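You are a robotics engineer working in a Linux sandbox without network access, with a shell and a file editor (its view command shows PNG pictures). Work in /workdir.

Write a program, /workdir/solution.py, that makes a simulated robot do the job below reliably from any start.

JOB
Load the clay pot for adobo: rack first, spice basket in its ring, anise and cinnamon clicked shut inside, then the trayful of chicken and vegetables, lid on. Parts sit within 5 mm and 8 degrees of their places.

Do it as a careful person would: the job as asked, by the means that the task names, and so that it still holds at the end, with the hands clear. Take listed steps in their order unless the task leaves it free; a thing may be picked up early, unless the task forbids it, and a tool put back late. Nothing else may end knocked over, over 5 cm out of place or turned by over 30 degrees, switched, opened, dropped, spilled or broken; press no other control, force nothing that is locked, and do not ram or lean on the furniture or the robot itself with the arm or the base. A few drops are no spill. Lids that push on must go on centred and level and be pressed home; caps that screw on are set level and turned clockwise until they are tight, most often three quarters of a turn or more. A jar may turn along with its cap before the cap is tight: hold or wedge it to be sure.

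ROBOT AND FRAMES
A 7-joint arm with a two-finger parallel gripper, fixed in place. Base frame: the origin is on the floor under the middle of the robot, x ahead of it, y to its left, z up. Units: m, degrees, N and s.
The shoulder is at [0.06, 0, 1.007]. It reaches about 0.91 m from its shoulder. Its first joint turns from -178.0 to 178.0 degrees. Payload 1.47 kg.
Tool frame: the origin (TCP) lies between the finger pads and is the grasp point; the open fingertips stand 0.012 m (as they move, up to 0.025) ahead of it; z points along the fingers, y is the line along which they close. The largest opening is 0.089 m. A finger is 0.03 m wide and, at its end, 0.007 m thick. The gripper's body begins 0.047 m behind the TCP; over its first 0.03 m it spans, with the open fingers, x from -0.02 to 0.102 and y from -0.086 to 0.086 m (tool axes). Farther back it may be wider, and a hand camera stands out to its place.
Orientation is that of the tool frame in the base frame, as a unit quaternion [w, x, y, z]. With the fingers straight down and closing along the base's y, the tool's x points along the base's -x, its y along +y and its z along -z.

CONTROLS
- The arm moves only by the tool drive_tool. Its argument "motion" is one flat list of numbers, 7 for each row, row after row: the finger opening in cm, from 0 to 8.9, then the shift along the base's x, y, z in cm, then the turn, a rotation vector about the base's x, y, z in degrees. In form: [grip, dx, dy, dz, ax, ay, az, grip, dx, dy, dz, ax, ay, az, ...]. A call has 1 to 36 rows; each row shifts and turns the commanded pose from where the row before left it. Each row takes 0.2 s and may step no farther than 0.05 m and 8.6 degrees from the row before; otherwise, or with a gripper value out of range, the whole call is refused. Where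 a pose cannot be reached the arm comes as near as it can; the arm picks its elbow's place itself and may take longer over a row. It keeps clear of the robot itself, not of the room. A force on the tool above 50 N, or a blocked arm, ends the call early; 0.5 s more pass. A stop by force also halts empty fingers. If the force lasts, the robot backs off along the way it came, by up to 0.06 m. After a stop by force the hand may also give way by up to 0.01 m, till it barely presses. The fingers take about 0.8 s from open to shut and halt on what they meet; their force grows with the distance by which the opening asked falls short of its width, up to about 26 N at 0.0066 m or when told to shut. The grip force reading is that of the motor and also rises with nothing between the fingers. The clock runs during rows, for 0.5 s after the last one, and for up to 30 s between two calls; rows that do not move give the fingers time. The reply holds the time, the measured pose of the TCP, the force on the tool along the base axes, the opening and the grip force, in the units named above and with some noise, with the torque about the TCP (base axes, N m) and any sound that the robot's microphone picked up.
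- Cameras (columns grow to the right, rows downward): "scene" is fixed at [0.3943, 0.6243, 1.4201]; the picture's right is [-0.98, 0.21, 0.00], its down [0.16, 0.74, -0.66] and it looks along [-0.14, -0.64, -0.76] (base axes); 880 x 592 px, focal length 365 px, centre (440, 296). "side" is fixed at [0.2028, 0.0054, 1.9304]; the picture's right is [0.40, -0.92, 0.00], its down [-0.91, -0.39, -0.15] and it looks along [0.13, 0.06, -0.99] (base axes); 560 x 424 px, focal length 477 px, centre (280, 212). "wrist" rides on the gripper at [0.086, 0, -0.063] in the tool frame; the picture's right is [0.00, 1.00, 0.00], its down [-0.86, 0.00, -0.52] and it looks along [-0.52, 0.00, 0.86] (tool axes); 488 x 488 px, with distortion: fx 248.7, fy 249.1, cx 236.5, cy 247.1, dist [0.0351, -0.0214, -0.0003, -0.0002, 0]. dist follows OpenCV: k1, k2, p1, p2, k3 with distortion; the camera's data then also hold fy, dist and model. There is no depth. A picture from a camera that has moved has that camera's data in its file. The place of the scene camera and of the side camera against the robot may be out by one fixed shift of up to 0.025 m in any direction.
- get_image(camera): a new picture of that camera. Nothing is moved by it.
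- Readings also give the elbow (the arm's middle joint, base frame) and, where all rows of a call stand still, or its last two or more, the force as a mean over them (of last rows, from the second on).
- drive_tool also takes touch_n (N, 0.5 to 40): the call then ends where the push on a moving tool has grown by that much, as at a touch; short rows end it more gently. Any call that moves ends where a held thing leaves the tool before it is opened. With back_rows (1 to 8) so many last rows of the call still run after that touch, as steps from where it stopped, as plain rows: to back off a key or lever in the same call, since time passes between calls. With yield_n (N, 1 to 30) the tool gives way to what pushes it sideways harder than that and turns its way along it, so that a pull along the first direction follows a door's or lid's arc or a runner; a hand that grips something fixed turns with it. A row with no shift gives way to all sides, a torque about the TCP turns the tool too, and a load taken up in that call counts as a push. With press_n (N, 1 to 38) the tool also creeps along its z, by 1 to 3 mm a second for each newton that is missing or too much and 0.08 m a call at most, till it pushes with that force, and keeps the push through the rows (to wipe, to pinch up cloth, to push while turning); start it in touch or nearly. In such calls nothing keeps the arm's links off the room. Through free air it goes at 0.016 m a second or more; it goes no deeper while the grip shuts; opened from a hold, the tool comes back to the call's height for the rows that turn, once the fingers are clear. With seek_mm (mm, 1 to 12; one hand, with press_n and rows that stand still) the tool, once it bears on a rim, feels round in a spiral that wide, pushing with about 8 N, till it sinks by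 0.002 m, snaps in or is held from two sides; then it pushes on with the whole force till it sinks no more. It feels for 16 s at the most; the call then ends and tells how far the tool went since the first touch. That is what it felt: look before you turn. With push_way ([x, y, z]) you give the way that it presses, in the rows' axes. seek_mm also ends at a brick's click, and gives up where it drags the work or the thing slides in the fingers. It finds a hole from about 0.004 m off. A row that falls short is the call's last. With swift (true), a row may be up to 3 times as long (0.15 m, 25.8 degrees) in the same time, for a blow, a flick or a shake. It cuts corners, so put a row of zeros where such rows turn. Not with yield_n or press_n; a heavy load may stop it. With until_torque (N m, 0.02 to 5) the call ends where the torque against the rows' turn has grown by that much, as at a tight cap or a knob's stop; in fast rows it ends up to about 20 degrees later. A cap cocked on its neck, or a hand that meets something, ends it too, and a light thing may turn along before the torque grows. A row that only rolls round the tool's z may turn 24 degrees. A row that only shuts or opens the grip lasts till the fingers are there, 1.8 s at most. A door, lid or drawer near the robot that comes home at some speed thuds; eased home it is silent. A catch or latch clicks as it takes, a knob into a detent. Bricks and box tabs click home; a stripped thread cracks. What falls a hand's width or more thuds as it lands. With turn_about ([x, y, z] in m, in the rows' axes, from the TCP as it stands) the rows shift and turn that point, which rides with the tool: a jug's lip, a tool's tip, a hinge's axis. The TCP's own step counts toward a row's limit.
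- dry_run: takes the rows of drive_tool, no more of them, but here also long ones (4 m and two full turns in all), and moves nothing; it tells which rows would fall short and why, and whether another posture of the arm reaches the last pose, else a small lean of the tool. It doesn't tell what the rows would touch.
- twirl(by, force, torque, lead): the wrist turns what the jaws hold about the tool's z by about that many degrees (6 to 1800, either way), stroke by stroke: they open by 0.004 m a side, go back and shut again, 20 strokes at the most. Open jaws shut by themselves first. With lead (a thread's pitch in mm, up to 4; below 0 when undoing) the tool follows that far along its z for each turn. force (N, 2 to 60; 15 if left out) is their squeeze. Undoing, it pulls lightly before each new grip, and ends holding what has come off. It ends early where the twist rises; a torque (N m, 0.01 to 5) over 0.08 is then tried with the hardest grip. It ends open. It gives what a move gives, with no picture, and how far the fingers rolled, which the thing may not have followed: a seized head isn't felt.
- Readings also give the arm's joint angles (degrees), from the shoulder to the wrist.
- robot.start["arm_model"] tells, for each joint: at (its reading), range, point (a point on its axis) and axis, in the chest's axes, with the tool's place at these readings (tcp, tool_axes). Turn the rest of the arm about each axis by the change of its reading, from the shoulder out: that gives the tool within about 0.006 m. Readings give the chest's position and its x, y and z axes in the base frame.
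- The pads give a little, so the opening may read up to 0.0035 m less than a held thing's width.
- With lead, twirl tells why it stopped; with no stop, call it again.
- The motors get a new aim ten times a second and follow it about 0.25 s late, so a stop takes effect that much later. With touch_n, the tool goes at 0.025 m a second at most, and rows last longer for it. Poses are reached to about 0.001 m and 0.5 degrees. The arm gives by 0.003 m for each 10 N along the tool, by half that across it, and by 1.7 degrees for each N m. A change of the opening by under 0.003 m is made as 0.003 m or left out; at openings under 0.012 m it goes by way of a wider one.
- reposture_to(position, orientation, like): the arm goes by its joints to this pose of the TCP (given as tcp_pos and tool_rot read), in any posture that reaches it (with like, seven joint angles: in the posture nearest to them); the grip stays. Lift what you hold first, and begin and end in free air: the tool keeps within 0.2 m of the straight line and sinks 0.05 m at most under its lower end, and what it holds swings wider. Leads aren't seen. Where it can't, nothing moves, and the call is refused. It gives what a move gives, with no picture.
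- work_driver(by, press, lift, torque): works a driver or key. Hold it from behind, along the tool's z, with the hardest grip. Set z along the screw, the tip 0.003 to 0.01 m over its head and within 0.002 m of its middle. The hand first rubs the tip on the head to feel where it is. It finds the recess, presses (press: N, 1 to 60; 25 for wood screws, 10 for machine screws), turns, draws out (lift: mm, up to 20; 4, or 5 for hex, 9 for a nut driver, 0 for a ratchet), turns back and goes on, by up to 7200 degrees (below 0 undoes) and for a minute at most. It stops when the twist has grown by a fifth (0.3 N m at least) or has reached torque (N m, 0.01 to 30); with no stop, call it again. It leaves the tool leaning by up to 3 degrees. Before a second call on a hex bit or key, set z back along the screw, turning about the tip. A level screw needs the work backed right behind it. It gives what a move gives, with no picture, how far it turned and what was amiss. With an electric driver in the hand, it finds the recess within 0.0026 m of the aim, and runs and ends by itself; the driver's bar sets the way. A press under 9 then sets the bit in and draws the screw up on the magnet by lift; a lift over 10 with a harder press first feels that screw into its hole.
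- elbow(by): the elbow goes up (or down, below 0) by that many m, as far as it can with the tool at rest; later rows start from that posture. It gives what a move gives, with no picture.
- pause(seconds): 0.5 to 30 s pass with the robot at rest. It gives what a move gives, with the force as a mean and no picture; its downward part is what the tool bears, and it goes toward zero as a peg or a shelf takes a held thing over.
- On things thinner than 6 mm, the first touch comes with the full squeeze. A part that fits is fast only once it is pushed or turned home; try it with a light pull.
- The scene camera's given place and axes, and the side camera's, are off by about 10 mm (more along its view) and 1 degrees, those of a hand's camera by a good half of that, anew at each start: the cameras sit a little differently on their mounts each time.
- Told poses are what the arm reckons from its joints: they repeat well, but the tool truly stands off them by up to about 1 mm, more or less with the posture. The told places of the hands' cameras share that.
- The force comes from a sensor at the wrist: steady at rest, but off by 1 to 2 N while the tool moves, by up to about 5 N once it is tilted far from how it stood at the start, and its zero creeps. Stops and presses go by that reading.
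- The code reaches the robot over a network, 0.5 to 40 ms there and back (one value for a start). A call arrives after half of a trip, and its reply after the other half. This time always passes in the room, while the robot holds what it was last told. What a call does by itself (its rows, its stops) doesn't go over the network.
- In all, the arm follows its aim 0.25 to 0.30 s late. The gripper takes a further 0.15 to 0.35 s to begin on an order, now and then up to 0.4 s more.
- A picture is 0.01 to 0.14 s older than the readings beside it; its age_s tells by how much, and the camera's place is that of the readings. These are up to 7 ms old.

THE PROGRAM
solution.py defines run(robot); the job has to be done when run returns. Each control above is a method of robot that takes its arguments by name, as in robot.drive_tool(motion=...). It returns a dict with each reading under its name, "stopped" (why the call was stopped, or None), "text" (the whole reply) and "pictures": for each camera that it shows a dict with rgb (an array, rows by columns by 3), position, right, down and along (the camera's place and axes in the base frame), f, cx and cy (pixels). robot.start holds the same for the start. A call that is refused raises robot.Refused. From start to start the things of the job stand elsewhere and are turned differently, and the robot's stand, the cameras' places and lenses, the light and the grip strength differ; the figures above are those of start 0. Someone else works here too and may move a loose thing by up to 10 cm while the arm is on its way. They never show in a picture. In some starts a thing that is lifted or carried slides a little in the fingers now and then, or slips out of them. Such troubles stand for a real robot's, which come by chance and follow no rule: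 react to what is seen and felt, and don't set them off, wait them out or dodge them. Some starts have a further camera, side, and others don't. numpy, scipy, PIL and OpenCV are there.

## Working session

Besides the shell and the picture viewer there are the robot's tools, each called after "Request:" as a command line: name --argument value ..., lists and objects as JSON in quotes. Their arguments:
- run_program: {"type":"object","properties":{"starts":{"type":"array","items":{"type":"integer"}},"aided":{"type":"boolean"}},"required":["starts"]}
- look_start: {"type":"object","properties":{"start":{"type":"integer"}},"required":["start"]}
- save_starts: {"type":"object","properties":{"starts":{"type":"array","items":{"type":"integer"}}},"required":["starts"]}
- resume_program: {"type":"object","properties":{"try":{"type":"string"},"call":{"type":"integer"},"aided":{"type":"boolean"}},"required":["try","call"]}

Start 0 reads:
t: 0.0
tcp_pos: [0.1993, 0.4331, 1.104]
tool_rot: [-0.001, -0.001, 1.0, 0.001]
force: [0.0, 0.0, 0.0]
torque: [0.0, 0.0, 0.0]
width: 0.0889
grasp_force: 0.1
joint angles: [70.6, -4.2, 1.4, 99.2, 0.2, 85.0, -108.0]
elbow: [0.069, 0.0291, 1.3031]
chest position: [0.0001, 0.0, 1.007]
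chest axes: [[1.0, 0.0004, 0.0], [-0.0004, 1.0, 0.0], [0.0, 0.0, 1.0]]
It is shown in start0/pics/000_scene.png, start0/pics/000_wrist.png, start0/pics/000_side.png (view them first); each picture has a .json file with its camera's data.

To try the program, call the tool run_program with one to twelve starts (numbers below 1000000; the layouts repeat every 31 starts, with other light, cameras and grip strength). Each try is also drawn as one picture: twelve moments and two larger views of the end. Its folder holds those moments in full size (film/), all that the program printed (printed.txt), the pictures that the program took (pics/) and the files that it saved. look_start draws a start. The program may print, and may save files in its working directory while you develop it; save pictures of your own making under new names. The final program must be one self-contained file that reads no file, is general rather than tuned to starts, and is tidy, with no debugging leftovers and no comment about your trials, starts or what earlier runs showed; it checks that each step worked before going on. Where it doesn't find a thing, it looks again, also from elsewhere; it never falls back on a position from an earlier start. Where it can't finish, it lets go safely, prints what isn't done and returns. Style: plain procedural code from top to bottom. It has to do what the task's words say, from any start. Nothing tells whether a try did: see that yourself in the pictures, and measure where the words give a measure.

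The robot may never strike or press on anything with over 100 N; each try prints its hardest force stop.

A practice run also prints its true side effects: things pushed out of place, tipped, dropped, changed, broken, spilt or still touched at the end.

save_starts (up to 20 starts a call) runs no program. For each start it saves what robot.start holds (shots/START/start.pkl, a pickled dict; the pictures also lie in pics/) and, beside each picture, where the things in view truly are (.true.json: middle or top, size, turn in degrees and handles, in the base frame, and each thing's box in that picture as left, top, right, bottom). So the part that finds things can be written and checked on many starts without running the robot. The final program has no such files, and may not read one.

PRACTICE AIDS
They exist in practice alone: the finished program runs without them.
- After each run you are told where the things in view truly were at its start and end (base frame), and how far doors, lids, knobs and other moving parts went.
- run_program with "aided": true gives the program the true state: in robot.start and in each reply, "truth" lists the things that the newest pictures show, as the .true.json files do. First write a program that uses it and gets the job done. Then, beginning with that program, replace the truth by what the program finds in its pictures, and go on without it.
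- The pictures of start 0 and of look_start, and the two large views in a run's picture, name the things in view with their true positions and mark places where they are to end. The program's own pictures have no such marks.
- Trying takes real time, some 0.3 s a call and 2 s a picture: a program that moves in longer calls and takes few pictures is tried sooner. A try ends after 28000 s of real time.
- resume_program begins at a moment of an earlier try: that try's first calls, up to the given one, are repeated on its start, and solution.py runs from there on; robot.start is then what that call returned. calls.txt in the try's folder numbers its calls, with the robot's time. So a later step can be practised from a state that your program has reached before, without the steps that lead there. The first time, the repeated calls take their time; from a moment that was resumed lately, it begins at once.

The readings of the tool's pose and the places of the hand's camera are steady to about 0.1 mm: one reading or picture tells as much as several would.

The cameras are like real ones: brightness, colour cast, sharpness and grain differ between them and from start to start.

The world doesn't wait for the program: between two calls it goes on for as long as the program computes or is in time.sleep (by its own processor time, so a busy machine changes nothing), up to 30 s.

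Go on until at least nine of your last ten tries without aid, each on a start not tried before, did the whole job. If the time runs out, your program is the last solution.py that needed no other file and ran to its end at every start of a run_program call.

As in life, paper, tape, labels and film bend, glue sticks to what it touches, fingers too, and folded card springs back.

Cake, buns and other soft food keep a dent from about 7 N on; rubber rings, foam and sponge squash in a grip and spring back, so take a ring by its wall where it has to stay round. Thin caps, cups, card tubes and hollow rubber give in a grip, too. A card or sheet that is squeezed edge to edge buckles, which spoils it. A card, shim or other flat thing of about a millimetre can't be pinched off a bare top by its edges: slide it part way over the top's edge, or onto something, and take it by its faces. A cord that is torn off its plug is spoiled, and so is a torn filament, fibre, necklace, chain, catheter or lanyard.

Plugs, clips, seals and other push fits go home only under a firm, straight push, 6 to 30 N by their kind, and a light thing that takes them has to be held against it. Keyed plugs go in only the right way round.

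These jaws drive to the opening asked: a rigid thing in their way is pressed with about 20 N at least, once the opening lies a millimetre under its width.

```bash
cd /workdir; ls -laR . | head -50; cat start0/pics/*.json; nproc; free -g; python3 -c "import numpy, scipy, cv2, PIL; print(numpy.__version__, scipy.__version__, cv2.__version__)"
```

```text
.:
total 16
drwxr-xr-x  4 agent agent 4096 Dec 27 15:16 .
drwxr-xr-x 22 root  root  4096 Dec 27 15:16 ..
drwxr-xr-x  2 agent agent 4096 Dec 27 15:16 pics
drwxr-xr-x  3 agent agent 4096 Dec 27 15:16 start0

./pics:
total 8
drwxr-xr-x 2 agent agent 4096 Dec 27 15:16 .
drwxr-xr-x 4 agent agent 4096 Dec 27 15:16 ..

./start0:
total 12
drwxr-xr-x 3 agent agent 4096 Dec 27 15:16 .
drwxr-xr-x 4 agent agent 4096 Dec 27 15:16 ..
drwxr-xr-x 2 agent agent 4096 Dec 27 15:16 pics

./start0/pics:
total 1408
drwxr-xr-x 2 agent agent   4096 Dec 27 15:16 .
drwxr-xr-x 3 agent agent   4096 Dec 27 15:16 ..
-rw-r--r-- 1 agent agent    198 Jan  1  1970 000_scene.json
-rw-r--r-- 1 agent agent 720862 Jan  1  1970 000_scene.png
-rw-r--r-- 1 agent agent    198 Jan  1  1970 000_side.json
-rw-r--r-- 1 agent agent 330958 Jan  1  1970 000_side.png
-rw-r--r-- 1 agent agent    273 Jan  1  1970 000_wrist.json
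-rw-r--r-- 1 agent agent 364812 Jan  1  1970 000_wrist.png
{"position": [0.3943, 0.6243, 1.4201], "right": [-0.9766, 0.2149, 0.0], "down": [0.1623, 0.7375, -0.6555], "along": [-0.1409, -0.6402, -0.7552], "f": 365.2, "cx": 440.0, "cy": 296.0, "age_s": 0.069}{"position": [0.2028, 0.0054, 1.9304], "right": [0.3976, -0.9176, 0.0], "down": [-0.9077, -0.3933, -0.1463], "along": [0.1343, 0.0582, -0.9892], "f": 476.8, "cx": 280.0, "cy": 212.0, "age_s": 0.085}{"position": [0.1131, 0.4325, 1.1663], "right": [-0.0008, 1.0, 0.002], "down": [0.8554, -0.0003, 0.518], "along": [0.518, 0.0022, -0.8554], "f": 248.7, "cx": 236.5, "cy": 247.1, "fy": 249.1, "dist": [0.0351, -0.0214, -0.0003, -0.0002, 0], "model": "radial", "age_s": 0.035}2
               total        used        free      shared  buff/cache   available
Mem:               3           0           3           0           0           3
Swap:              0           0           0
2.3.5 1.16.1 4.12.0
```

View /workdir/start0/pics/000_scene.png

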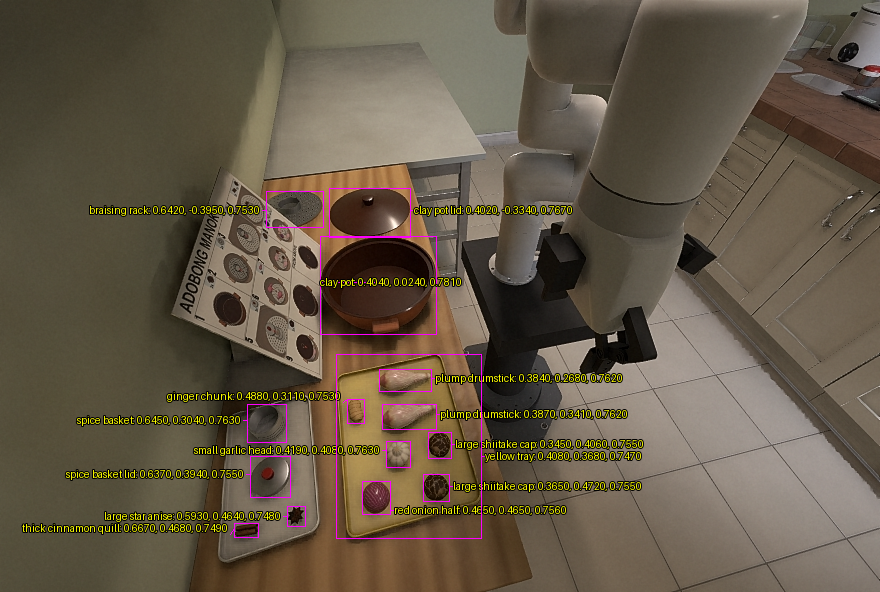

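View /workdir/start0/pics/000_wrist.png

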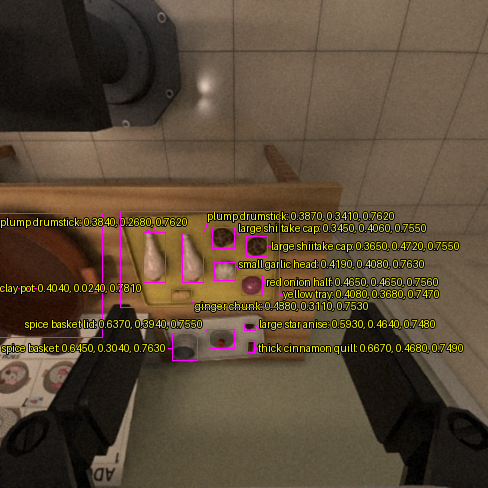

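View /workdir/start0/pics/000_side.png

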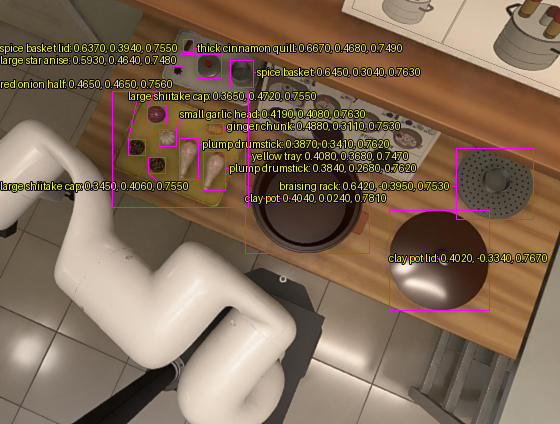

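Request:
save_starts --starts '[0,1,2,3,4,5,6,7,8,9,10,11,12,13,14,15,16,17,18,19]'

```text
shots/0: start.pkl, pics/000_scene.true.json, pics/000_wrist.true.json, pics/000_side.true.json
shots/1: start.pkl, pics/000_scene.true.json, pics/000_wrist.true.json, pics/000_side.true.json
shots/2: start.pkl, pics/000_scene.true.json, pics/000_wrist.true.json, pics/000_side.true.json
shots/3: start.pkl, pics/000_scene.true.json, pics/000_wrist.true.json, pics/000_side.true.json
shots/4: start.pkl, pics/000_scene.true.json, pics/000_wrist.true.json, pics/000_side.true.json
shots/5: start.pkl, pics/000_scene.true.json, pics/000_wrist.true.json, pics/000_side.true.json
shots/6: start.pkl, pics/000_scene.true.json, pics/000_wrist.true.json, pics/000_side.true.json
shots/7: start.pkl, pics/000_scene.true.json, pics/000_wrist.true.json, pics/000_side.true.json
shots/8: start.pkl, pics/000_scene.true.json, pics/000_wrist.true.json, pics/000_side.true.json
shots/9: start.pkl, pics/000_scene.true.json, pics/000_wrist.true.json, pics/000_side.true.json
shots/10: start.pkl, pics/000_scene.true.json, pics/000_wrist.true.json, pics/000_side.true.json
shots/11: start.pkl, pics/000_scene.true.json, pics/000_wrist.true.json, pics/000_side.true.json
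shots/12: start.pkl, pics/000_scene.true.json, pics/000_wrist.true.json, pics/000_side.true.json
shots/13: start.pkl, pics/000_scene.true.json, pics/000_wrist.true.json, pics/000_side.true.json
shots/14: start.pkl, pics/000_scene.true.json, pics/000_wrist.true.json, pics/000_side.true.json
shots/15: start.pkl, pics/000_scene.true.json, pics/000_wrist.true.json, pics/000_side.true.json
shots/16: start.pkl, pics/000_scene.true.json, pics/000_wrist.true.json, pics/000_side.true.json
shots/17: start.pkl, pics/000_scene.true.json, pics/000_wrist.true.json, pics/000_side.true.json
shots/18: start.pkl, pics/000_scene.true.json, pics/000_wrist.true.json, pics/000_side.true.json
shots/19: start.pkl, pics/000_scene.true.json, pics/000_wrist.true.json, pics/000_side.true.json
```

```bash
cd /workdir; ls shots/0 shots/0/pics; cat shots/0/pics/000_scene.true.json; echo; python3 -c "
import pickle
s=pickle.load(open('shots/0/start.pkl','rb'))
for k,v in s.items():
    if k=='pictures':
        for c,p in v.items(): print(c,{a:(b.shape if hasattr(b,'shape') else b) for a,b in p.items()})
    else: print(k,v)
"
```

```text
shots/0:
pics
start.pkl

shots/0/pics:
000_scene.json
000_scene.png
000_scene.true.json
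000_side.json
000_side.png
000_side.true.json
000_wrist.json
000_wrist.png
000_wrist.true.json
{"time_s": 0.0, "things": [{"name": "clay pot", "centre": [0.404, 0.024, 0.781], "size": [0.304, 0.262, 0.083], "yaw": -91.0, "tilt": 0, "foot_top_z": [0.74, 0.823], "box": [320, 236, 436, 334]}, {"name": "braising rack", "centre": [0.642, -0.395, 0.753], "size": [0.192, 0.192, 0.026], "yaw": 90.0, "tilt": 0, "foot_top_z": [0.74, 0.766], "box": [266, 191, 323, 227]}, {"name": "spice basket", "centre": [0.645, 0.304, 0.763], "size": [0.056, 0.056, 0.038], "yaw": 95.0, "tilt": 0, "foot_top_z": [0.744, 0.782], "box": [247, 404, 286, 442]}, {"name": "clay pot lid", "centre": [0.402, -0.334, 0.767], "size": [0.246, 0.246, 0.053], "yaw": 89.0, "tilt": 0, "foot_top_z": [0.74, 0.793], "box": [329, 188, 410, 237]}, {"name": "large star anise", "centre": [0.593, 0.464, 0.748], "size": [0.028, 0.028, 0.009], "yaw": -75.0, "tilt": 0, "foot_top_z": [0.744, 0.753], "box": [287, 506, 305, 526]}, {"name": "thick cinnamon quill", "centre": [0.667, 0.468, 0.749], "size": [0.01, 0.015, 0.031], "yaw": 93.0, "tilt": 90, "foot_top_z": [0.744, 0.754], "box": [234, 523, 258, 537]}, {"name": "plump drumstick", "centre": [0.384, 0.268, 0.762], "size": [0.038, 0.042, 0.104], "yaw": -35.0, "tilt": 86, "foot_top_z": [0.738, 0.786], "box": [379, 369, 431, 391]}, {"name": "plump drumstick", "centre": [0.387, 0.341, 0.762], "size": [0.038, 0.042, 0.104], "yaw": -28.0, "tilt": 86, "foot_top_z": [0.738, 0.786], "box": [382, 404, 436, 429]}, {"name": "large shiitake cap", "centre": [0.345, 0.406, 0.755], "size": [0.043, 0.041, 0.021], "yaw": -88.0, "tilt": 0, "foot_top_z": [0.744, 0.765], "box": [428, 432, 451, 458]}, {"name": "large shiitake cap", "centre": [0.365, 0.472, 0.755], "size": [0.043, 0.041, 0.021],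 "yaw": -18.0, "tilt": 0, "foot_top_z": [0.744, 0.765], "box": [423, 474, 449, 501]}, {"name": "small garlic head", "centre": [0.419, 0.408, 0.763], "size": [0.041, 0.041, 0.039], "yaw": -88.0, "tilt": 0, "foot_top_z": [0.744, 0.783], "box": [386, 441, 410, 467]}, {"name": "ginger chunk", "centre": [0.488, 0.311, 0.753], "size": [0.019, 0.026, 0.042], "yaw": -59.0, "tilt": 90, "foot_top_z": [0.744, 0.763], "box": [347, 399, 364, 423]}, {"name": "red onion half", "centre": [0.465, 0.465, 0.756], "size": [0.048, 0.046, 0.025], "yaw": -58.0, "tilt": 0, "foot_top_z": [0.744, 0.769], "box": [362, 481, 390, 514]}, {"name": "spice basket lid", "centre": [0.637, 0.394, 0.755], "size": [0.062, 0.062, 0.023], "yaw": 95.0, "tilt": 0, "foot_top_z": [0.744, 0.767], "box": [250, 456, 290, 497]}, {"name": "yellow tray", "centre": [0.408, 0.368, 0.747], "size": [0.29, 0.22, 0.014], "yaw": -88.0, "tilt": 0, "foot_top_z": [0.74, 0.754], "box": [336, 354, 481, 538]}]}
stopped None
text t: 0.0
tcp_pos: [0.1993, 0.4331, 1.104]
tool_rot: [-0.001, -0.001, 1.0, 0.001]
force: [0.0, 0.0, 0.0]
torque: [0.0, 0.0, 0.0]
width: 0.0889
grasp_force: 0.1
joint angles: [70.6, -4.2, 1.4, 99.2, 0.2, 85.0, -108.0]
elbow: [0.069, 0.0291, 1.3031]
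chest position: [0.0001, 0.0, 1.007]
chest axes: [[1.0, 0.0004, 0.0], [-0.0004, 1.0, 0.0], [0.0, 0.0, 1.0]]
t 0.0
tcp_pos [0.1993, 0.4331, 1.104]
tool_rot [-0.001, -0.001, 1.0, 0.001]
force [0.0, 0.0, 0.0]
torque [0.0, 0.0, 0.0]
width 0.0889
grasp_force 0.1
joint angles [70.6, -4.2, 1.4, 99.2, 0.2, 85.0, -108.0]
elbow [0.069, 0.0291, 1.3031]
chest position [0.0001, 0.0, 1.007]
chest axes [[1.0, 0.0004, 0.0], [-0.0004, 1.0, 0.0], [0.0, 0.0, 1.0]]
scene {'position': (3,), 'right': (3,), 'down': (3,), 'along': (3,), 'f': 365.2, 'cx': 440.0, 'cy': 296.0, 'age_s': 0.069, 'rgb': (592, 880, 3)}
wrist {'position': (3,), 'right': (3,), 'down': (3,), 'along': (3,), 'f': 248.7, 'cx': 236.5, 'cy': 247.1, 'fy': 249.1, 'dist': (5,), 'model': 'radial', 'age_s': 0.035, 'rgb': (488, 488, 3)}
side {'position': (3,), 'right': (3,), 'down': (3,), 'along': (3,), 'f': 476.8, 'cx': 280.0, 'cy': 212.0, 'age_s': 0.085, 'rgb': (424, 560, 3)}
arm_model {'at': [70.65, -4.22, 1.39, 99.15, 0.18, 85.0, -108.02], 'range': [[-175.0, 175.0], [-116.0, 118.0], [-175.0, 175.0], [-3.0, 181.0], [-175.0, 175.0], [-95.0, 178.0], [-175.0, 175.0]], 'point': [[0.06, 0.0, 0.0], [0.06, 0.0, 0.0], [0.0529, -0.0204, 0.2922], [0.069, 0.0295, 0.2961], [0.1762, 0.3604, 0.3438], [0.1762, 0.3604, 0.3438], [0.1996, 0.4328, 0.2469]], 'axis': [[0.0, 0.0, 1.0], [-0.9435, 0.3314, 0.0], [-0.0244, -0.0695, 0.9973], [-0.9512, 0.3084, -0.0018], [0.3075, 0.9477, -0.086], [-0.9512, 0.3087, 0.0014], [-0.001, 0.0015, -1.0]], 'slides': [False, False, False, False, False, False, False], 'tcp': [0.1994, 0.4331, 0.0971], 'tool_axes': [[-1.0, -0.0007, 0.001], [-0.0007, 1.0, 0.0015], [-0.001, 0.0015, -1.0]]}
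```

Request:
save_starts --starts '[20,21,22,23,24,25,26,27,28,29,30]'

```text
shots/20: start.pkl, pics/000_scene.true.json, pics/000_wrist.true.json, pics/000_side.true.json
shots/21: start.pkl, pics/000_scene.true.json, pics/000_wrist.true.json, pics/000_side.true.json
shots/22: start.pkl, pics/000_scene.true.json, pics/000_wrist.true.json, pics/000_side.true.json
shots/23: start.pkl, pics/000_scene.true.json, pics/000_wrist.true.json, pics/000_side.true.json
shots/24: start.pkl, pics/000_scene.true.json, pics/000_wrist.true.json, pics/000_side.true.json
shots/25: start.pkl, pics/000_scene.true.json, pics/000_wrist.true.json, pics/000_side.true.json
shots/26: start.pkl, pics/000_scene.true.json, pics/000_wrist.true.json, pics/000_side.true.json
shots/27: start.pkl, pics/000_scene.true.json, pics/000_wrist.true.json, pics/000_side.true.json
shots/28: start.pkl, pics/000_scene.true.json, pics/000_wrist.true.json, pics/000_side.true.json
shots/29: start.pkl, pics/000_scene.true.json, pics/000_wrist.true.json, pics/000_side.true.json
shots/30: start.pkl, pics/000_scene.true.json, pics/000_wrist.true.json, pics/000_side.true.json
```

```bash
cd /workdir; python3 -c "
import pickle,json,glob
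for i in range(31):
    s=pickle.load(open(f'shots/{i}/start.pkl','rb'))
    th={}
    print('==',i,s['tcp_pos'],s['tool_rot'],s['joint angles'],s['chest position'],list(s['pictures']), s['pictures']['scene']['position'],s['pictures']['scene']['f'], s['pictures']['wrist']['f'])
    seen=[]
    for f in glob.glob(f'shots/{i}/pics/*.true.json'):
        for t in json.load(open(f))['things']:
            k=(t['name'],tuple(t['centre']))
            if k not in seen:
                seen.append(k)
                if i<8: print('   ',t['name'],t['centre'],t['size'],t['yaw'],t['tilt'],t['foot_top_z'])
"
```

```text
== 0 [0.1993, 0.4331, 1.104] [-0.001, -0.001, 1.0, 0.001] [70.6, -4.2, 1.4, 99.2, 0.2, 85.0, -108.0] [0.0001, 0.0, 1.007] ['scene', 'wrist', 'side'] [0.3943 0.6243 1.4201] 365.2 248.7
    clay pot [0.404, 0.024, 0.781] [0.304, 0.262, 0.083] -91.0 0 [0.74, 0.823]
    braising rack [0.642, -0.395, 0.753] [0.192, 0.192, 0.026] 90.0 0 [0.74, 0.766]
    spice basket [0.645, 0.304, 0.763] [0.056, 0.056, 0.038] 95.0 0 [0.744, 0.782]
    clay pot lid [0.402, -0.334, 0.767] [0.246, 0.246, 0.053] 89.0 0 [0.74, 0.793]
    large star anise [0.593, 0.464, 0.748] [0.028, 0.028, 0.009] -75.0 0 [0.744, 0.753]
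    thick cinnamon quill [0.667, 0.468, 0.749] [0.01, 0.015, 0.031] 93.0 90 [0.744, 0.754]
    plump drumstick [0.384, 0.268, 0.762] [0.038, 0.042, 0.104] -35.0 86 [0.738, 0.786]
    plump drumstick [0.387, 0.341, 0.762] [0.038, 0.042, 0.104] -28.0 86 [0.738, 0.786]
    large shiitake cap [0.345, 0.406, 0.755] [0.043, 0.041, 0.021] -88.0 0 [0.744, 0.765]
    large shiitake cap [0.365, 0.472, 0.755] [0.043, 0.041, 0.021] -18.0 0 [0.744, 0.765]
    small garlic head [0.419, 0.408, 0.763] [0.041, 0.041, 0.039] -88.0 0 [0.744, 0.783]
    ginger chunk [0.488, 0.311, 0.753] [0.019, 0.026, 0.042] -59.0 90 [0.744, 0.763]
    red onion half [0.465, 0.465, 0.756] [0.048, 0.046, 0.025] -58.0 0 [0.744, 0.769]
    spice basket lid [0.637, 0.394, 0.755] [0.062, 0.062, 0.023] 95.0 0 [0.744, 0.767]
    yellow tray [0.408, 0.368, 0.747] [0.29, 0.22, 0.014] -88.0 0 [0.74, 0.754]
== 1 [0.3968, 0.1793, 1.0299] [0.0, 0.0, 1.0, 0.0] [67.1, -23.0, -33.0, 125.2, -12.8, 74.7, -140.4] [0.0, 0.0001, 1.007] ['scene', 'wrist', 'side'] [0.0719 0.4806 1.263 ] 451.1 248.7
    clay pot [0.401, 0.006, 0.781] [0.304, 0.262, 0.083] -91.0 0 [0.74, 0.823]
    braising rack [0.642, -0.395, 0.753] [0.192, 0.192, 0.026] 90.0 0 [0.74, 0.766]
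    spice basket [0.634, 0.335, 0.763] [0.056, 0.056, 0.038] 88.0 0 [0.744, 0.782]
    clay pot lid [0.403, -0.306, 0.767] [0.246, 0.246, 0.053] 179.0 0 [0.74, 0.793]
    large star anise [0.602, 0.499, 0.748] [0.028, 0.028, 0.009] -82.0 0 [0.744, 0.753]
    thick cinnamon quill [0.676, 0.494, 0.749] [0.01, 0.015, 0.031] 86.0 90 [0.744, 0.754]
    plump drumstick [0.386, 0.243, 0.762] [0.038, 0.042, 0.104] -29.0 86 [0.738, 0.786]
    plump drumstick [0.382, 0.316, 0.762] [0.038, 0.042, 0.104] -22.0 86 [0.738, 0.786]
    large shiitake cap [0.335, 0.377, 0.755] [0.043, 0.041, 0.021] -83.0 0 [0.744, 0.765]
    large shiitake cap [0.348, 0.444, 0.755] [0.043, 0.041, 0.021] -13.0 0 [0.744, 0.765]
    small garlic head [0.408, 0.386, 0.763] [0.041, 0.041, 0.039] -83.0 0 [0.744, 0.783]
    ginger chunk [0.486, 0.295, 0.753] [0.019, 0.026, 0.042] -54.0 90 [0.744, 0.763]
    red onion half [0.449, 0.446, 0.756] [0.048, 0.046, 0.025] -53.0 0 [0.744, 0.769]
    spice basket lid [0.637, 0.425, 0.755] [0.062, 0.062, 0.023] 88.0 0 [0.744, 0.767]
    yellow tray [0.401, 0.345, 0.747] [0.29, 0.22, 0.014] -83.0 0 [0.74, 0.754]
    leaflet [0.647, 0.015, 0.873] [0.42, 0.193, 0.265] -90.0 0 [0.74, 1.005]
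== 2 [0.2817, 0.4188, 1.1144] [0.0, 0.0, 1.0, 0.0] [61.8, -0.1, 0.3, 92.8, 0.0, 87.2, -117.9] [-0.0001, 0.0001, 1.007] ['scene', 'wrist', 'side'] [0.0664 0.6327 1.2581] 294.9 248.7
    clay pot [0.409, 0.306, 0.781] [0.304, 0.262, 0.083] -47.0 0 [0.74, 0.823]
    braising rack [0.847, 0.209, 0.753] [0.192, 0.192, 0.026] -61.0 0 [0.74, 0.766]
    spice basket [0.362, 0.653, 0.763] [0.056, 0.056, 0.038] 134.0 0 [0.744, 0.782]
    clay pot lid [0.655, 0.019, 0.767] [0.246, 0.246, 0.053] 48.0 0 [0.74, 0.793]
    large star anise [0.221, 0.744, 0.748] [0.028, 0.028, 0.009] -36.0 0 [0.744, 0.753]
    thick cinnamon quill [0.276, 0.794, 0.749] [0.01, 0.015, 0.031] 132.0 90 [0.744, 0.754]
    plump drumstick [0.22, 0.454, 0.762] [0.038, 0.042, 0.104] 7.0 86 [0.738, 0.786]
    plump drumstick [0.173, 0.51, 0.762] [0.038, 0.042, 0.104] 14.0 86 [0.738, 0.786]
    large shiitake cap [0.099, 0.53, 0.755] [0.043, 0.041, 0.021] -46.0 0 [0.744, 0.765]
    large shiitake cap [0.069, 0.592, 0.755] [0.043, 0.041, 0.021] 24.0 0 [0.744, 0.765]
    small garlic head [0.152, 0.581, 0.763] [0.041, 0.041, 0.039] -46.0 0 [0.744, 0.783]
    ginger chunk [0.269, 0.555, 0.753] [0.019, 0.026, 0.042] -17.0 90 [0.744, 0.763]
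    red onion half [0.149, 0.654, 0.756] [0.048, 0.046, 0.025] -16.0 0 [0.744, 0.769]
    spice basket lid [0.299, 0.718, 0.755] [0.062, 0.062, 0.023] 134.0 0 [0.744, 0.767]
    yellow tray [0.171, 0.544, 0.747] [0.29, 0.22, 0.014] -46.0 0 [0.74, 0.754]
    leaflet [0.588, 0.468, 0.873] [0.42, 0.193, 0.265] -45.0 0 [0.74, 1.005]
== 3 [0.2782, 0.3934, 1.0536] [0.0, 0.0, 1.0, 0.001] [59.9, -5.9, 1.0, 109.1, 0.2, 76.6, -119.1] [0.0, 0.0001, 1.007] ['scene', 'wrist', 'side'] [0.3931 0.634  1.4143] 411.8 248.7
    clay pot [0.412, 0.007, 0.781] [0.304, 0.262, 0.083] -89.0 0 [0.74, 0.823]
    braising rack [0.63, -0.429, 0.753] [0.192, 0.192, 0.026] 83.0 0 [0.74, 0.766]
    spice basket [0.63, 0.303, 0.763] [0.056, 0.056, 0.038] 93.0 0 [0.744, 0.782]
    clay pot lid [0.377, -0.304, 0.767] [0.246, 0.246, 0.053] 2.0 0 [0.74, 0.793]
    large star anise [0.583, 0.464, 0.748] [0.028, 0.028, 0.009] -77.0 0 [0.744, 0.753]
    thick cinnamon quill [0.657, 0.466, 0.749] [0.01, 0.015, 0.031] 91.0 90 [0.744, 0.754]
    plump drumstick [0.378, 0.259, 0.762] [0.038, 0.042, 0.104] -39.0 86 [0.738, 0.786]
    plump drumstick [0.386, 0.332, 0.762] [0.038, 0.042, 0.104] -32.0 86 [0.738, 0.786]
    large shiitake cap [0.349, 0.399, 0.755] [0.043, 0.041, 0.021] -92.0 0 [0.744, 0.765]
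    large shiitake cap [0.373, 0.464, 0.755] [0.043, 0.041, 0.021] -22.0 0 [0.744, 0.765]
    small garlic head [0.422, 0.396, 0.763] [0.041, 0.041, 0.039] -92.0 0 [0.744, 0.783]
    ginger chunk [0.484, 0.294, 0.753] [0.019, 0.026, 0.042] -63.0 90 [0.744, 0.763]
    red onion half [0.473, 0.449, 0.756] [0.048, 0.046, 0.025] -62.0 0 [0.744, 0.769]
    spice basket lid [0.625, 0.393, 0.755] [0.062, 0.062, 0.023] 93.0 0 [0.744, 0.767]
    yellow tray [0.409, 0.357, 0.747] [0.29, 0.22, 0.014] -92.0 0 [0.74, 0.754]
== 4 [0.3498, 0.1197, 1.1144] [0.001, 0.0, 1.0, 0.0] [70.2, -38.7, -30.8, 120.3, -18.7, 94.0, -136.2] [0.0001, 0.0001, 1.007] ['scene', 'wrist', 'side'] [0.2299 0.6202 1.2655] 348.9 248.7
    clay pot [0.408, -0.137, 0.781] [0.304, 0.262, 0.083] -90.0 0 [0.74, 0.823]
    braising rack [0.637, -0.534, 0.753] [0.192, 0.192, 0.026] 93.0 0 [0.74, 0.766]
    spice basket [0.612, 0.168, 0.763] [0.056, 0.056, 0.038] 95.0 0 [0.744, 0.782]
    clay pot lid [0.385, -0.495, 0.767] [0.246, 0.246, 0.053] 175.0 0 [0.74, 0.793]
    large star anise [0.56, 0.327, 0.748] [0.028, 0.028, 0.009] -75.0 0 [0.744, 0.753]
    thick cinnamon quill [0.634, 0.331, 0.749] [0.01, 0.015, 0.031] 93.0 90 [0.744, 0.754]
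    plump drumstick [0.359, 0.101, 0.762] [0.038, 0.042, 0.104] -35.0 86 [0.738, 0.786]
    plump drumstick [0.362, 0.174, 0.762] [0.038, 0.042, 0.104] -28.0 86 [0.738, 0.786]
    large shiitake cap [0.32, 0.239, 0.755] [0.043, 0.041, 0.021] -88.0 0 [0.744, 0.765]
    large shiitake cap [0.34, 0.305, 0.755] [0.043, 0.041, 0.021] -18.0 0 [0.744, 0.765]
    small garlic head [0.394, 0.241, 0.763] [0.041, 0.041, 0.039] -88.0 0 [0.744, 0.783]
    ginger chunk [0.463, 0.143, 0.753] [0.019, 0.026, 0.042] -59.0 90 [0.744, 0.763]
    red onion half [0.44, 0.297, 0.756] [0.048, 0.046, 0.025] -58.0 0 [0.744, 0.769]
    spice basket lid [0.604, 0.257, 0.755] [0.062, 0.062, 0.023] 95.0 0 [0.744, 0.767]
    yellow tray [0.383, 0.201, 0.747] [0.29, 0.22, 0.014] -88.0 0 [0.74, 0.754]
== 5 [0.1775, 0.4484, 1.0334] [0.001, 0.0, 1.0, -0.001] [71.8, -3.0, 3.4, 109.3, 0.1, 73.7, -104.8] [-0.0, 0.0, 1.007] ['scene', 'wrist', 'side'] [ 0.4122 -0.4698  1.267 ] 443.2 248.7
    clay pot [0.389, 0.269, 0.781] [0.304, 0.262, 0.083] -45.0 0 [0.74, 0.823]
    braising rack [0.896, 0.098, 0.753] [0.192, 0.192, 0.026] 49.0 0 [0.74, 0.766]
    spice basket [0.334, 0.619, 0.763] [0.056, 0.056, 0.038] 129.0 0 [0.744, 0.782]
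    clay pot lid [0.628, -0.025, 0.767] [0.246, 0.246, 0.053] 130.0 0 [0.74, 0.793]
    large star anise [0.201, 0.721, 0.748] [0.028, 0.028, 0.009] -41.0 0 [0.744, 0.753]
    thick cinnamon quill [0.259, 0.767, 0.749] [0.01, 0.015, 0.031] 128.0 90 [0.744, 0.754]
    plump drumstick [0.177, 0.444, 0.762] [0.038, 0.042, 0.104] 9.0 86 [0.738, 0.786]
    plump drumstick [0.128, 0.498, 0.762] [0.038, 0.042, 0.104] 16.0 86 [0.738, 0.786]
    large shiitake cap [0.053, 0.516, 0.755] [0.043, 0.041, 0.021] -44.0 0 [0.744, 0.765]
    large shiitake cap [0.021, 0.577, 0.755] [0.043, 0.041, 0.021] 26.0 0 [0.744, 0.765]
    small garlic head [0.104, 0.569, 0.763] [0.041, 0.041, 0.039] -44.0 0 [0.744, 0.783]
    ginger chunk [0.222, 0.546, 0.753] [0.019, 0.026, 0.042] -15.0 90 [0.744, 0.763]
    red onion half [0.099, 0.642, 0.756] [0.048, 0.046, 0.025] -14.0 0 [0.744, 0.769]
    spice basket lid [0.276, 0.689, 0.755] [0.062, 0.062, 0.023] 129.0 0 [0.744, 0.767]
    yellow tray [0.125, 0.532, 0.747] [0.29, 0.22, 0.014] -44.0 0 [0.74, 0.754]
    white tray [0.285, 0.678, 0.747] [0.24, 0.15, 0.014] -51.0 0 [0.74, 0.754]
== 6 [0.3801, 0.1236, 1.0436] [-0.001, 0.001, 1.0, 0.0] [74.4, -37.3, -39.9, 128.4, -23.0, 82.5, -136.0] [0.0001, -0.0001, 1.0071] ['scene', 'wrist', 'side'] [0.3946 0.628  1.4174] 439.9 248.7
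    clay pot [0.411, -0.027, 0.781] [0.304, 0.262, 0.083] -91.0 0 [0.74, 0.823]
    braising rack [0.644, -0.465, 0.753] [0.192, 0.192, 0.026] 88.0 0 [0.74, 0.766]
    spice basket [0.626, 0.259, 0.763] [0.056, 0.056, 0.038] 90.0 0 [0.744, 0.782]
    clay pot lid [0.38, -0.448, 0.767] [0.246, 0.246, 0.053] 9.0 0 [0.74, 0.793]
    large star anise [0.587, 0.421, 0.748] [0.028, 0.028, 0.009] -80.0 0 [0.744, 0.753]
    thick cinnamon quill [0.661, 0.42, 0.749] [0.01, 0.015, 0.031] 89.0 90 [0.744, 0.754]
    plump drumstick [0.366, 0.222, 0.762] [0.038, 0.042, 0.104] -40.0 86 [0.738, 0.786]
    plump drumstick [0.375, 0.295, 0.762] [0.038, 0.042, 0.104] -33.0 86 [0.738, 0.786]
    large shiitake cap [0.338, 0.363, 0.755] [0.043, 0.041, 0.021] -93.0 0 [0.744, 0.765]
    large shiitake cap [0.364, 0.427, 0.755] [0.043, 0.041, 0.021] -23.0 0 [0.744, 0.765]
    small garlic head [0.412, 0.359, 0.763] [0.041, 0.041, 0.039] -93.0 0 [0.744, 0.783]
    ginger chunk [0.473, 0.256, 0.753] [0.019, 0.026, 0.042] -64.0 90 [0.744, 0.763]
    red onion half [0.463, 0.411, 0.756] [0.048, 0.046, 0.025] -63.0 0 [0.744, 0.769]
    spice basket lid [0.625, 0.349, 0.755] [0.062, 0.062, 0.023] 90.0 0 [0.744, 0.767]
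    yellow tray [0.398, 0.32, 0.747] [0.29, 0.22, 0.014] -93.0 0 [0.74, 0.754]
    leaflet [0.647, -0.035, 0.873] [0.42, 0.193, 0.265] -90.0 0 [0.74, 1.005]
== 7 [0.4357, 0.3089, 1.0343] [0.0, 0.0, 1.0, 0.0] [37.7, 1.4, 1.7, 104.2, -0.1, 74.4, -140.6] [-0.0001, -0.0001, 1.007] ['scene', 'wrist', 'side'] [0.2343 0.623  1.2643] 454.6 248.7
    clay pot [0.415, -0.085, 0.781] [0.304, 0.262, 0.083] -90.0 0 [0.74, 0.823]
    braising rack [0.644, -0.502, 0.753] [0.192, 0.192, 0.026] 87.0 0 [0.74, 0.766]
    spice basket [0.639, 0.201, 0.763] [0.056, 0.056, 0.038] 86.0 0 [0.744, 0.782]
    clay pot lid [0.371, -0.46, 0.767] [0.246, 0.246, 0.053] 104.0 0 [0.74, 0.793]
    large star anise [0.613, 0.366, 0.748] [0.028, 0.028, 0.009] -84.0 0 [0.744, 0.753]
    thick cinnamon quill [0.686, 0.359, 0.749] [0.01, 0.015, 0.031] 84.0 90 [0.744, 0.754]
    plump drumstick [0.362, 0.174, 0.762] [0.038, 0.042, 0.104] -34.0 86 [0.738, 0.786]
    plump drumstick [0.364, 0.247, 0.762] [0.038, 0.042, 0.104] -27.0 86 [0.738, 0.786]
    large shiitake cap [0.322, 0.311, 0.755] [0.043, 0.041, 0.021] -88.0 0 [0.744, 0.765]
    large shiitake cap [0.341, 0.378, 0.755] [0.043, 0.041, 0.021] -18.0 0 [0.744, 0.765]
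    small garlic head [0.396, 0.314, 0.763] [0.041, 0.041, 0.039] -88.0 0 [0.744, 0.783]
    ginger chunk [0.466, 0.217, 0.753] [0.019, 0.026, 0.042] -59.0 90 [0.744, 0.763]
    red onion half [0.441, 0.371, 0.756] [0.048, 0.046, 0.025] -58.0 0 [0.744, 0.769]
    spice basket lid [0.645, 0.29, 0.755] [0.062, 0.062, 0.023] 86.0 0 [0.744, 0.767]
    yellow tray [0.385, 0.274, 0.747] [0.29, 0.22, 0.014] -88.0 0 [0.74, 0.754]
    white tray [0.644, 0.277, 0.747] [0.24, 0.15, 0.014] -94.0 0 [0.74, 0.754]
== 8 [0.3807, 0.0934, 1.0676] [0.0, 0.0, 1.0, 0.001] [67.4, -38.0, -36.6, 126.0, -21.5, 86.3, -141.5] [-0.0, 0.0, 1.0069] ['scene', 'wrist', 'side'] [0.2282 0.6197 1.2654] 453.9 248.7
== 9 [0.4418, -0.1365, 1.0218] [-0.001, -0.001, 1.0, 0.0] [-45.0, -15.2, 22.6, 122.4, 6.0, 71.8, 154.9] [-0.0, -0.0, 1.0071] ['scene', 'wrist', 'side'] [0.2284 0.4749 1.4203] 436.7 248.7
== 10 [0.2496, 0.2902, 1.0301] [0.0, 0.0, 1.0, 0.0] [57.1, -25.8, -0.2, 131.3, -0.1, 74.5, -123.1] [-0.0, -0.0, 1.0069] ['scene', 'wrist', 'side'] [ 0.4126 -0.4761  1.4207] 350.6 248.7
== 11 [0.4382, -0.1494, 1.0613] [0.0, -0.001, 1.0, 0.0] [-46.0, -15.3, 21.2, 116.1, 5.6, 78.2, 153.3] [0.0, -0.0, 1.007] ['scene', 'wrist', 'side'] [0.0799 0.6323 1.4304] 347.5 248.7
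== 12 [0.4452, 0.1273, 1.0052] [0.0, 0.0, 1.0, 0.0] [83.0, -26.4, -55.3, 123.9, -22.5, 73.1, -142.4] [0.0001, -0.0001, 1.0069] ['scene', 'wrist', 'side'] [0.0748 0.5017 1.4189] 294.9 248.7
== 13 [0.416, -0.2027, 1.0204] [0.0, 0.0, 1.0, 0.0] [-41.7, -13.4, 10.9, 122.0, 2.7, 71.2, 148.0] [0.0001, 0.0, 1.007] ['scene', 'wrist', 'side'] [ 0.0645 -0.4809  1.4183] 427.4 248.7
== 14 [0.3655, 0.1412, 1.0295] [0.0, 0.001, 1.0, 0.001] [66.6, -34.4, -32.7, 132.2, -18.1, 78.2, -137.4] [0.0001, 0.0001, 1.0071] ['scene', 'wrist', 'side'] [0.0594 0.4907 1.2525] 294.9 248.7
== 15 [0.373, 0.2736, 1.0952] [0.0, 0.0, 1.0, -0.001] [41.2, -12.0, 0.0, 108.6, -0.1, 83.4, -138.8] [-0.0, -0.0001, 1.0071] ['scene', 'wrist', 'side'] [0.0713 0.6237 1.2689] 370.5 248.7
== 16 [0.4544, 0.0036, 1.0827] [0.001, 0.0, 1.0, 0.0] [80.7, -40.5, -55.9, 112.5, -32.6, 92.5, -149.3] [0.0002, -0.0, 1.007] ['scene', 'wrist', 'side'] [0.0723 0.4947 1.4175] 361.7 248.7
== 17 [0.3915, 0.14, 1.0899] [0.001, 0.0, 1.0, 0.0] [71.9, -30.4, -36.4, 118.5, -17.5, 86.9, -139.6] [-0.0001, -0.0003, 1.0071] ['scene', 'wrist', 'side'] [ 0.4066 -0.4664  1.2693] 451.6 248.7
== 18 [0.3921, -0.2542, 1.0818] [0.0, -0.001, 1.0, 0.0] [-36.7, -11.7, -0.6, 110.6, -0.2, 81.2, 142.7] [0.0001, 0.0001, 1.007] ['scene', 'wrist', 'side'] [0.2379 0.6232 1.4265] 344.6 248.7
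== 19 [0.2205, 0.411, 1.0812] [0.0, 0.0, 1.0, 0.0] [67.6, -7.3, 1.0, 106.2, 0.1, 81.1, -111.5] [0.0001, -0.0001, 1.0069] ['scene', 'wrist', 'side'] [0.4028 0.6288 1.4165] 377.3 248.7
== 20 [0.3848, 0.0685, 1.0547] [-0.001, 0.0, 1.0, -0.002] [74.8, -44.9, -43.2, 127.5, -29.0, 89.0, -138.1] [-0.0, 0.0002, 1.007] ['scene', 'wrist', 'side'] [0.3892 0.6339 1.4153] 404.5 248.7
== 21 [0.4574, 0.1551, 1.0664] [0.001, -0.001, 1.0, 0.0] [96.1, -26.1, -60.7, 110.7, -22.8, 83.3, -139.1] [-0.0001, 0.0001, 1.007] ['scene', 'wrist', 'side'] [0.0657 0.4788 1.4203] 356.9 248.7
== 22 [0.2365, 0.3775, 1.0816] [0.0, 0.0, 1.0, 0.0] [65.1, -12.0, -0.2, 110.8, -0.1, 81.2, -115.0] [0.0001, 0.0, 1.007] ['scene', 'wrist', 'side'] [0.3912 0.4814 1.2559] 322.1 248.7
== 23 [0.375, -0.0319, 1.0917] [0.0, 0.0, 1.0, 0.0] [71.4, -56.0, -43.3, 121.9, -35.5, 102.5, -145.2] [0.0002, -0.0002, 1.007] ['scene', 'wrist', 'side'] [0.2348 0.4789 1.2597] 294.9 248.7
== 24 [0.345, 0.3732, 1.0575] [0.0, -0.001, 1.0, 0.0] [50.7, -1.9, 1.9, 104.2, 0.0, 77.7, -127.5] [-0.0001, 0.0001, 1.0071] ['scene', 'wrist', 'side'] [0.0576 0.4892 1.2526] 294.9 248.7
== 25 [0.4525, 0.0563, 1.0729] [0.001, 0.0, 1.0, 0.0] [85.5, -38.0, -56.1, 114.1, -30.7, 89.4, -143.7] [0.0, 0.0, 1.0069] ['scene', 'wrist', 'side'] [0.0711 0.5032 1.2565] 294.9 248.7
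== 26 [0.2792, 0.3136, 1.0381] [0.0, -0.001, 1.0, 0.0] [56.4, -18.7, -1.2, 124.1, -0.3, 74.5, -124.7] [-0.0, -0.0001, 1.007] ['scene', 'wrist', 'side'] [0.0747 0.4893 1.2607] 375.4 248.7
== 27 [0.1583, 0.4354, 1.0856] [0.0, 0.0, 1.0, 0.001] [75.6, -6.3, 1.5, 104.5, 0.2, 81.8, -102.9] [0.0, -0.0, 1.007] ['scene', 'wrist', 'side'] [0.395  0.6314 1.4153] 400.3 248.7
== 28 [0.0195, 0.5191, 1.0427] [0.0, -0.001, 1.0, 0.001] [94.3, 8.1, 0.2, 94.7, 0.0, 77.1, -85.6] [-0.0, -0.0, 1.0071] ['scene', 'wrist', 'side'] [ 0.4076 -0.4675  1.2681] 436.9 248.7
== 29 [0.3384, 0.1118, 1.1145] [0.0, 0.0, 1.0, 0.0] [63.2, -39.3, -26.2, 122.2, -16.3, 93.9, -138.8] [-0.0, -0.0001, 1.007] ['scene', 'wrist', 'side'] [0.3929 0.6267 1.4185] 422.5 248.7
== 30 [0.4297, 0.3164, 1.0684] [0.0, 0.0, 1.0, 0.0] [38.8, 1.5, 1.9, 98.5, -0.1, 80.0, -139.4] [-0.0, 0.0, 1.0072] ['scene', 'wrist', 'side'] [0.0687 0.4912 1.4161] 342.4 248.7
```

```bash
cd /workdir; mkdir -p v; python3 -c "
import cv2,numpy as np
for k in range(3):
    ims=[cv2.resize(cv2.imread(f'shots/{i}/pics/000_scene.png'),(660,444),interpolation=cv2.INTER_AREA) for i in range(k*9,k*9+9)]
    cv2.imwrite(f'v/m{k}.png',np.vstack([np.hstack(ims[j*3:j*3+3]) for j in range(3)]))
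im=cv2.imread('shots/0/pics/000_scene.png')
cv2.imwrite('v/a.png',cv2.resize(im[150:592,150:520],None,fx=3,fy=3,interpolation=cv2.INTER_CUBIC))
"
```

```text
(no output)
```

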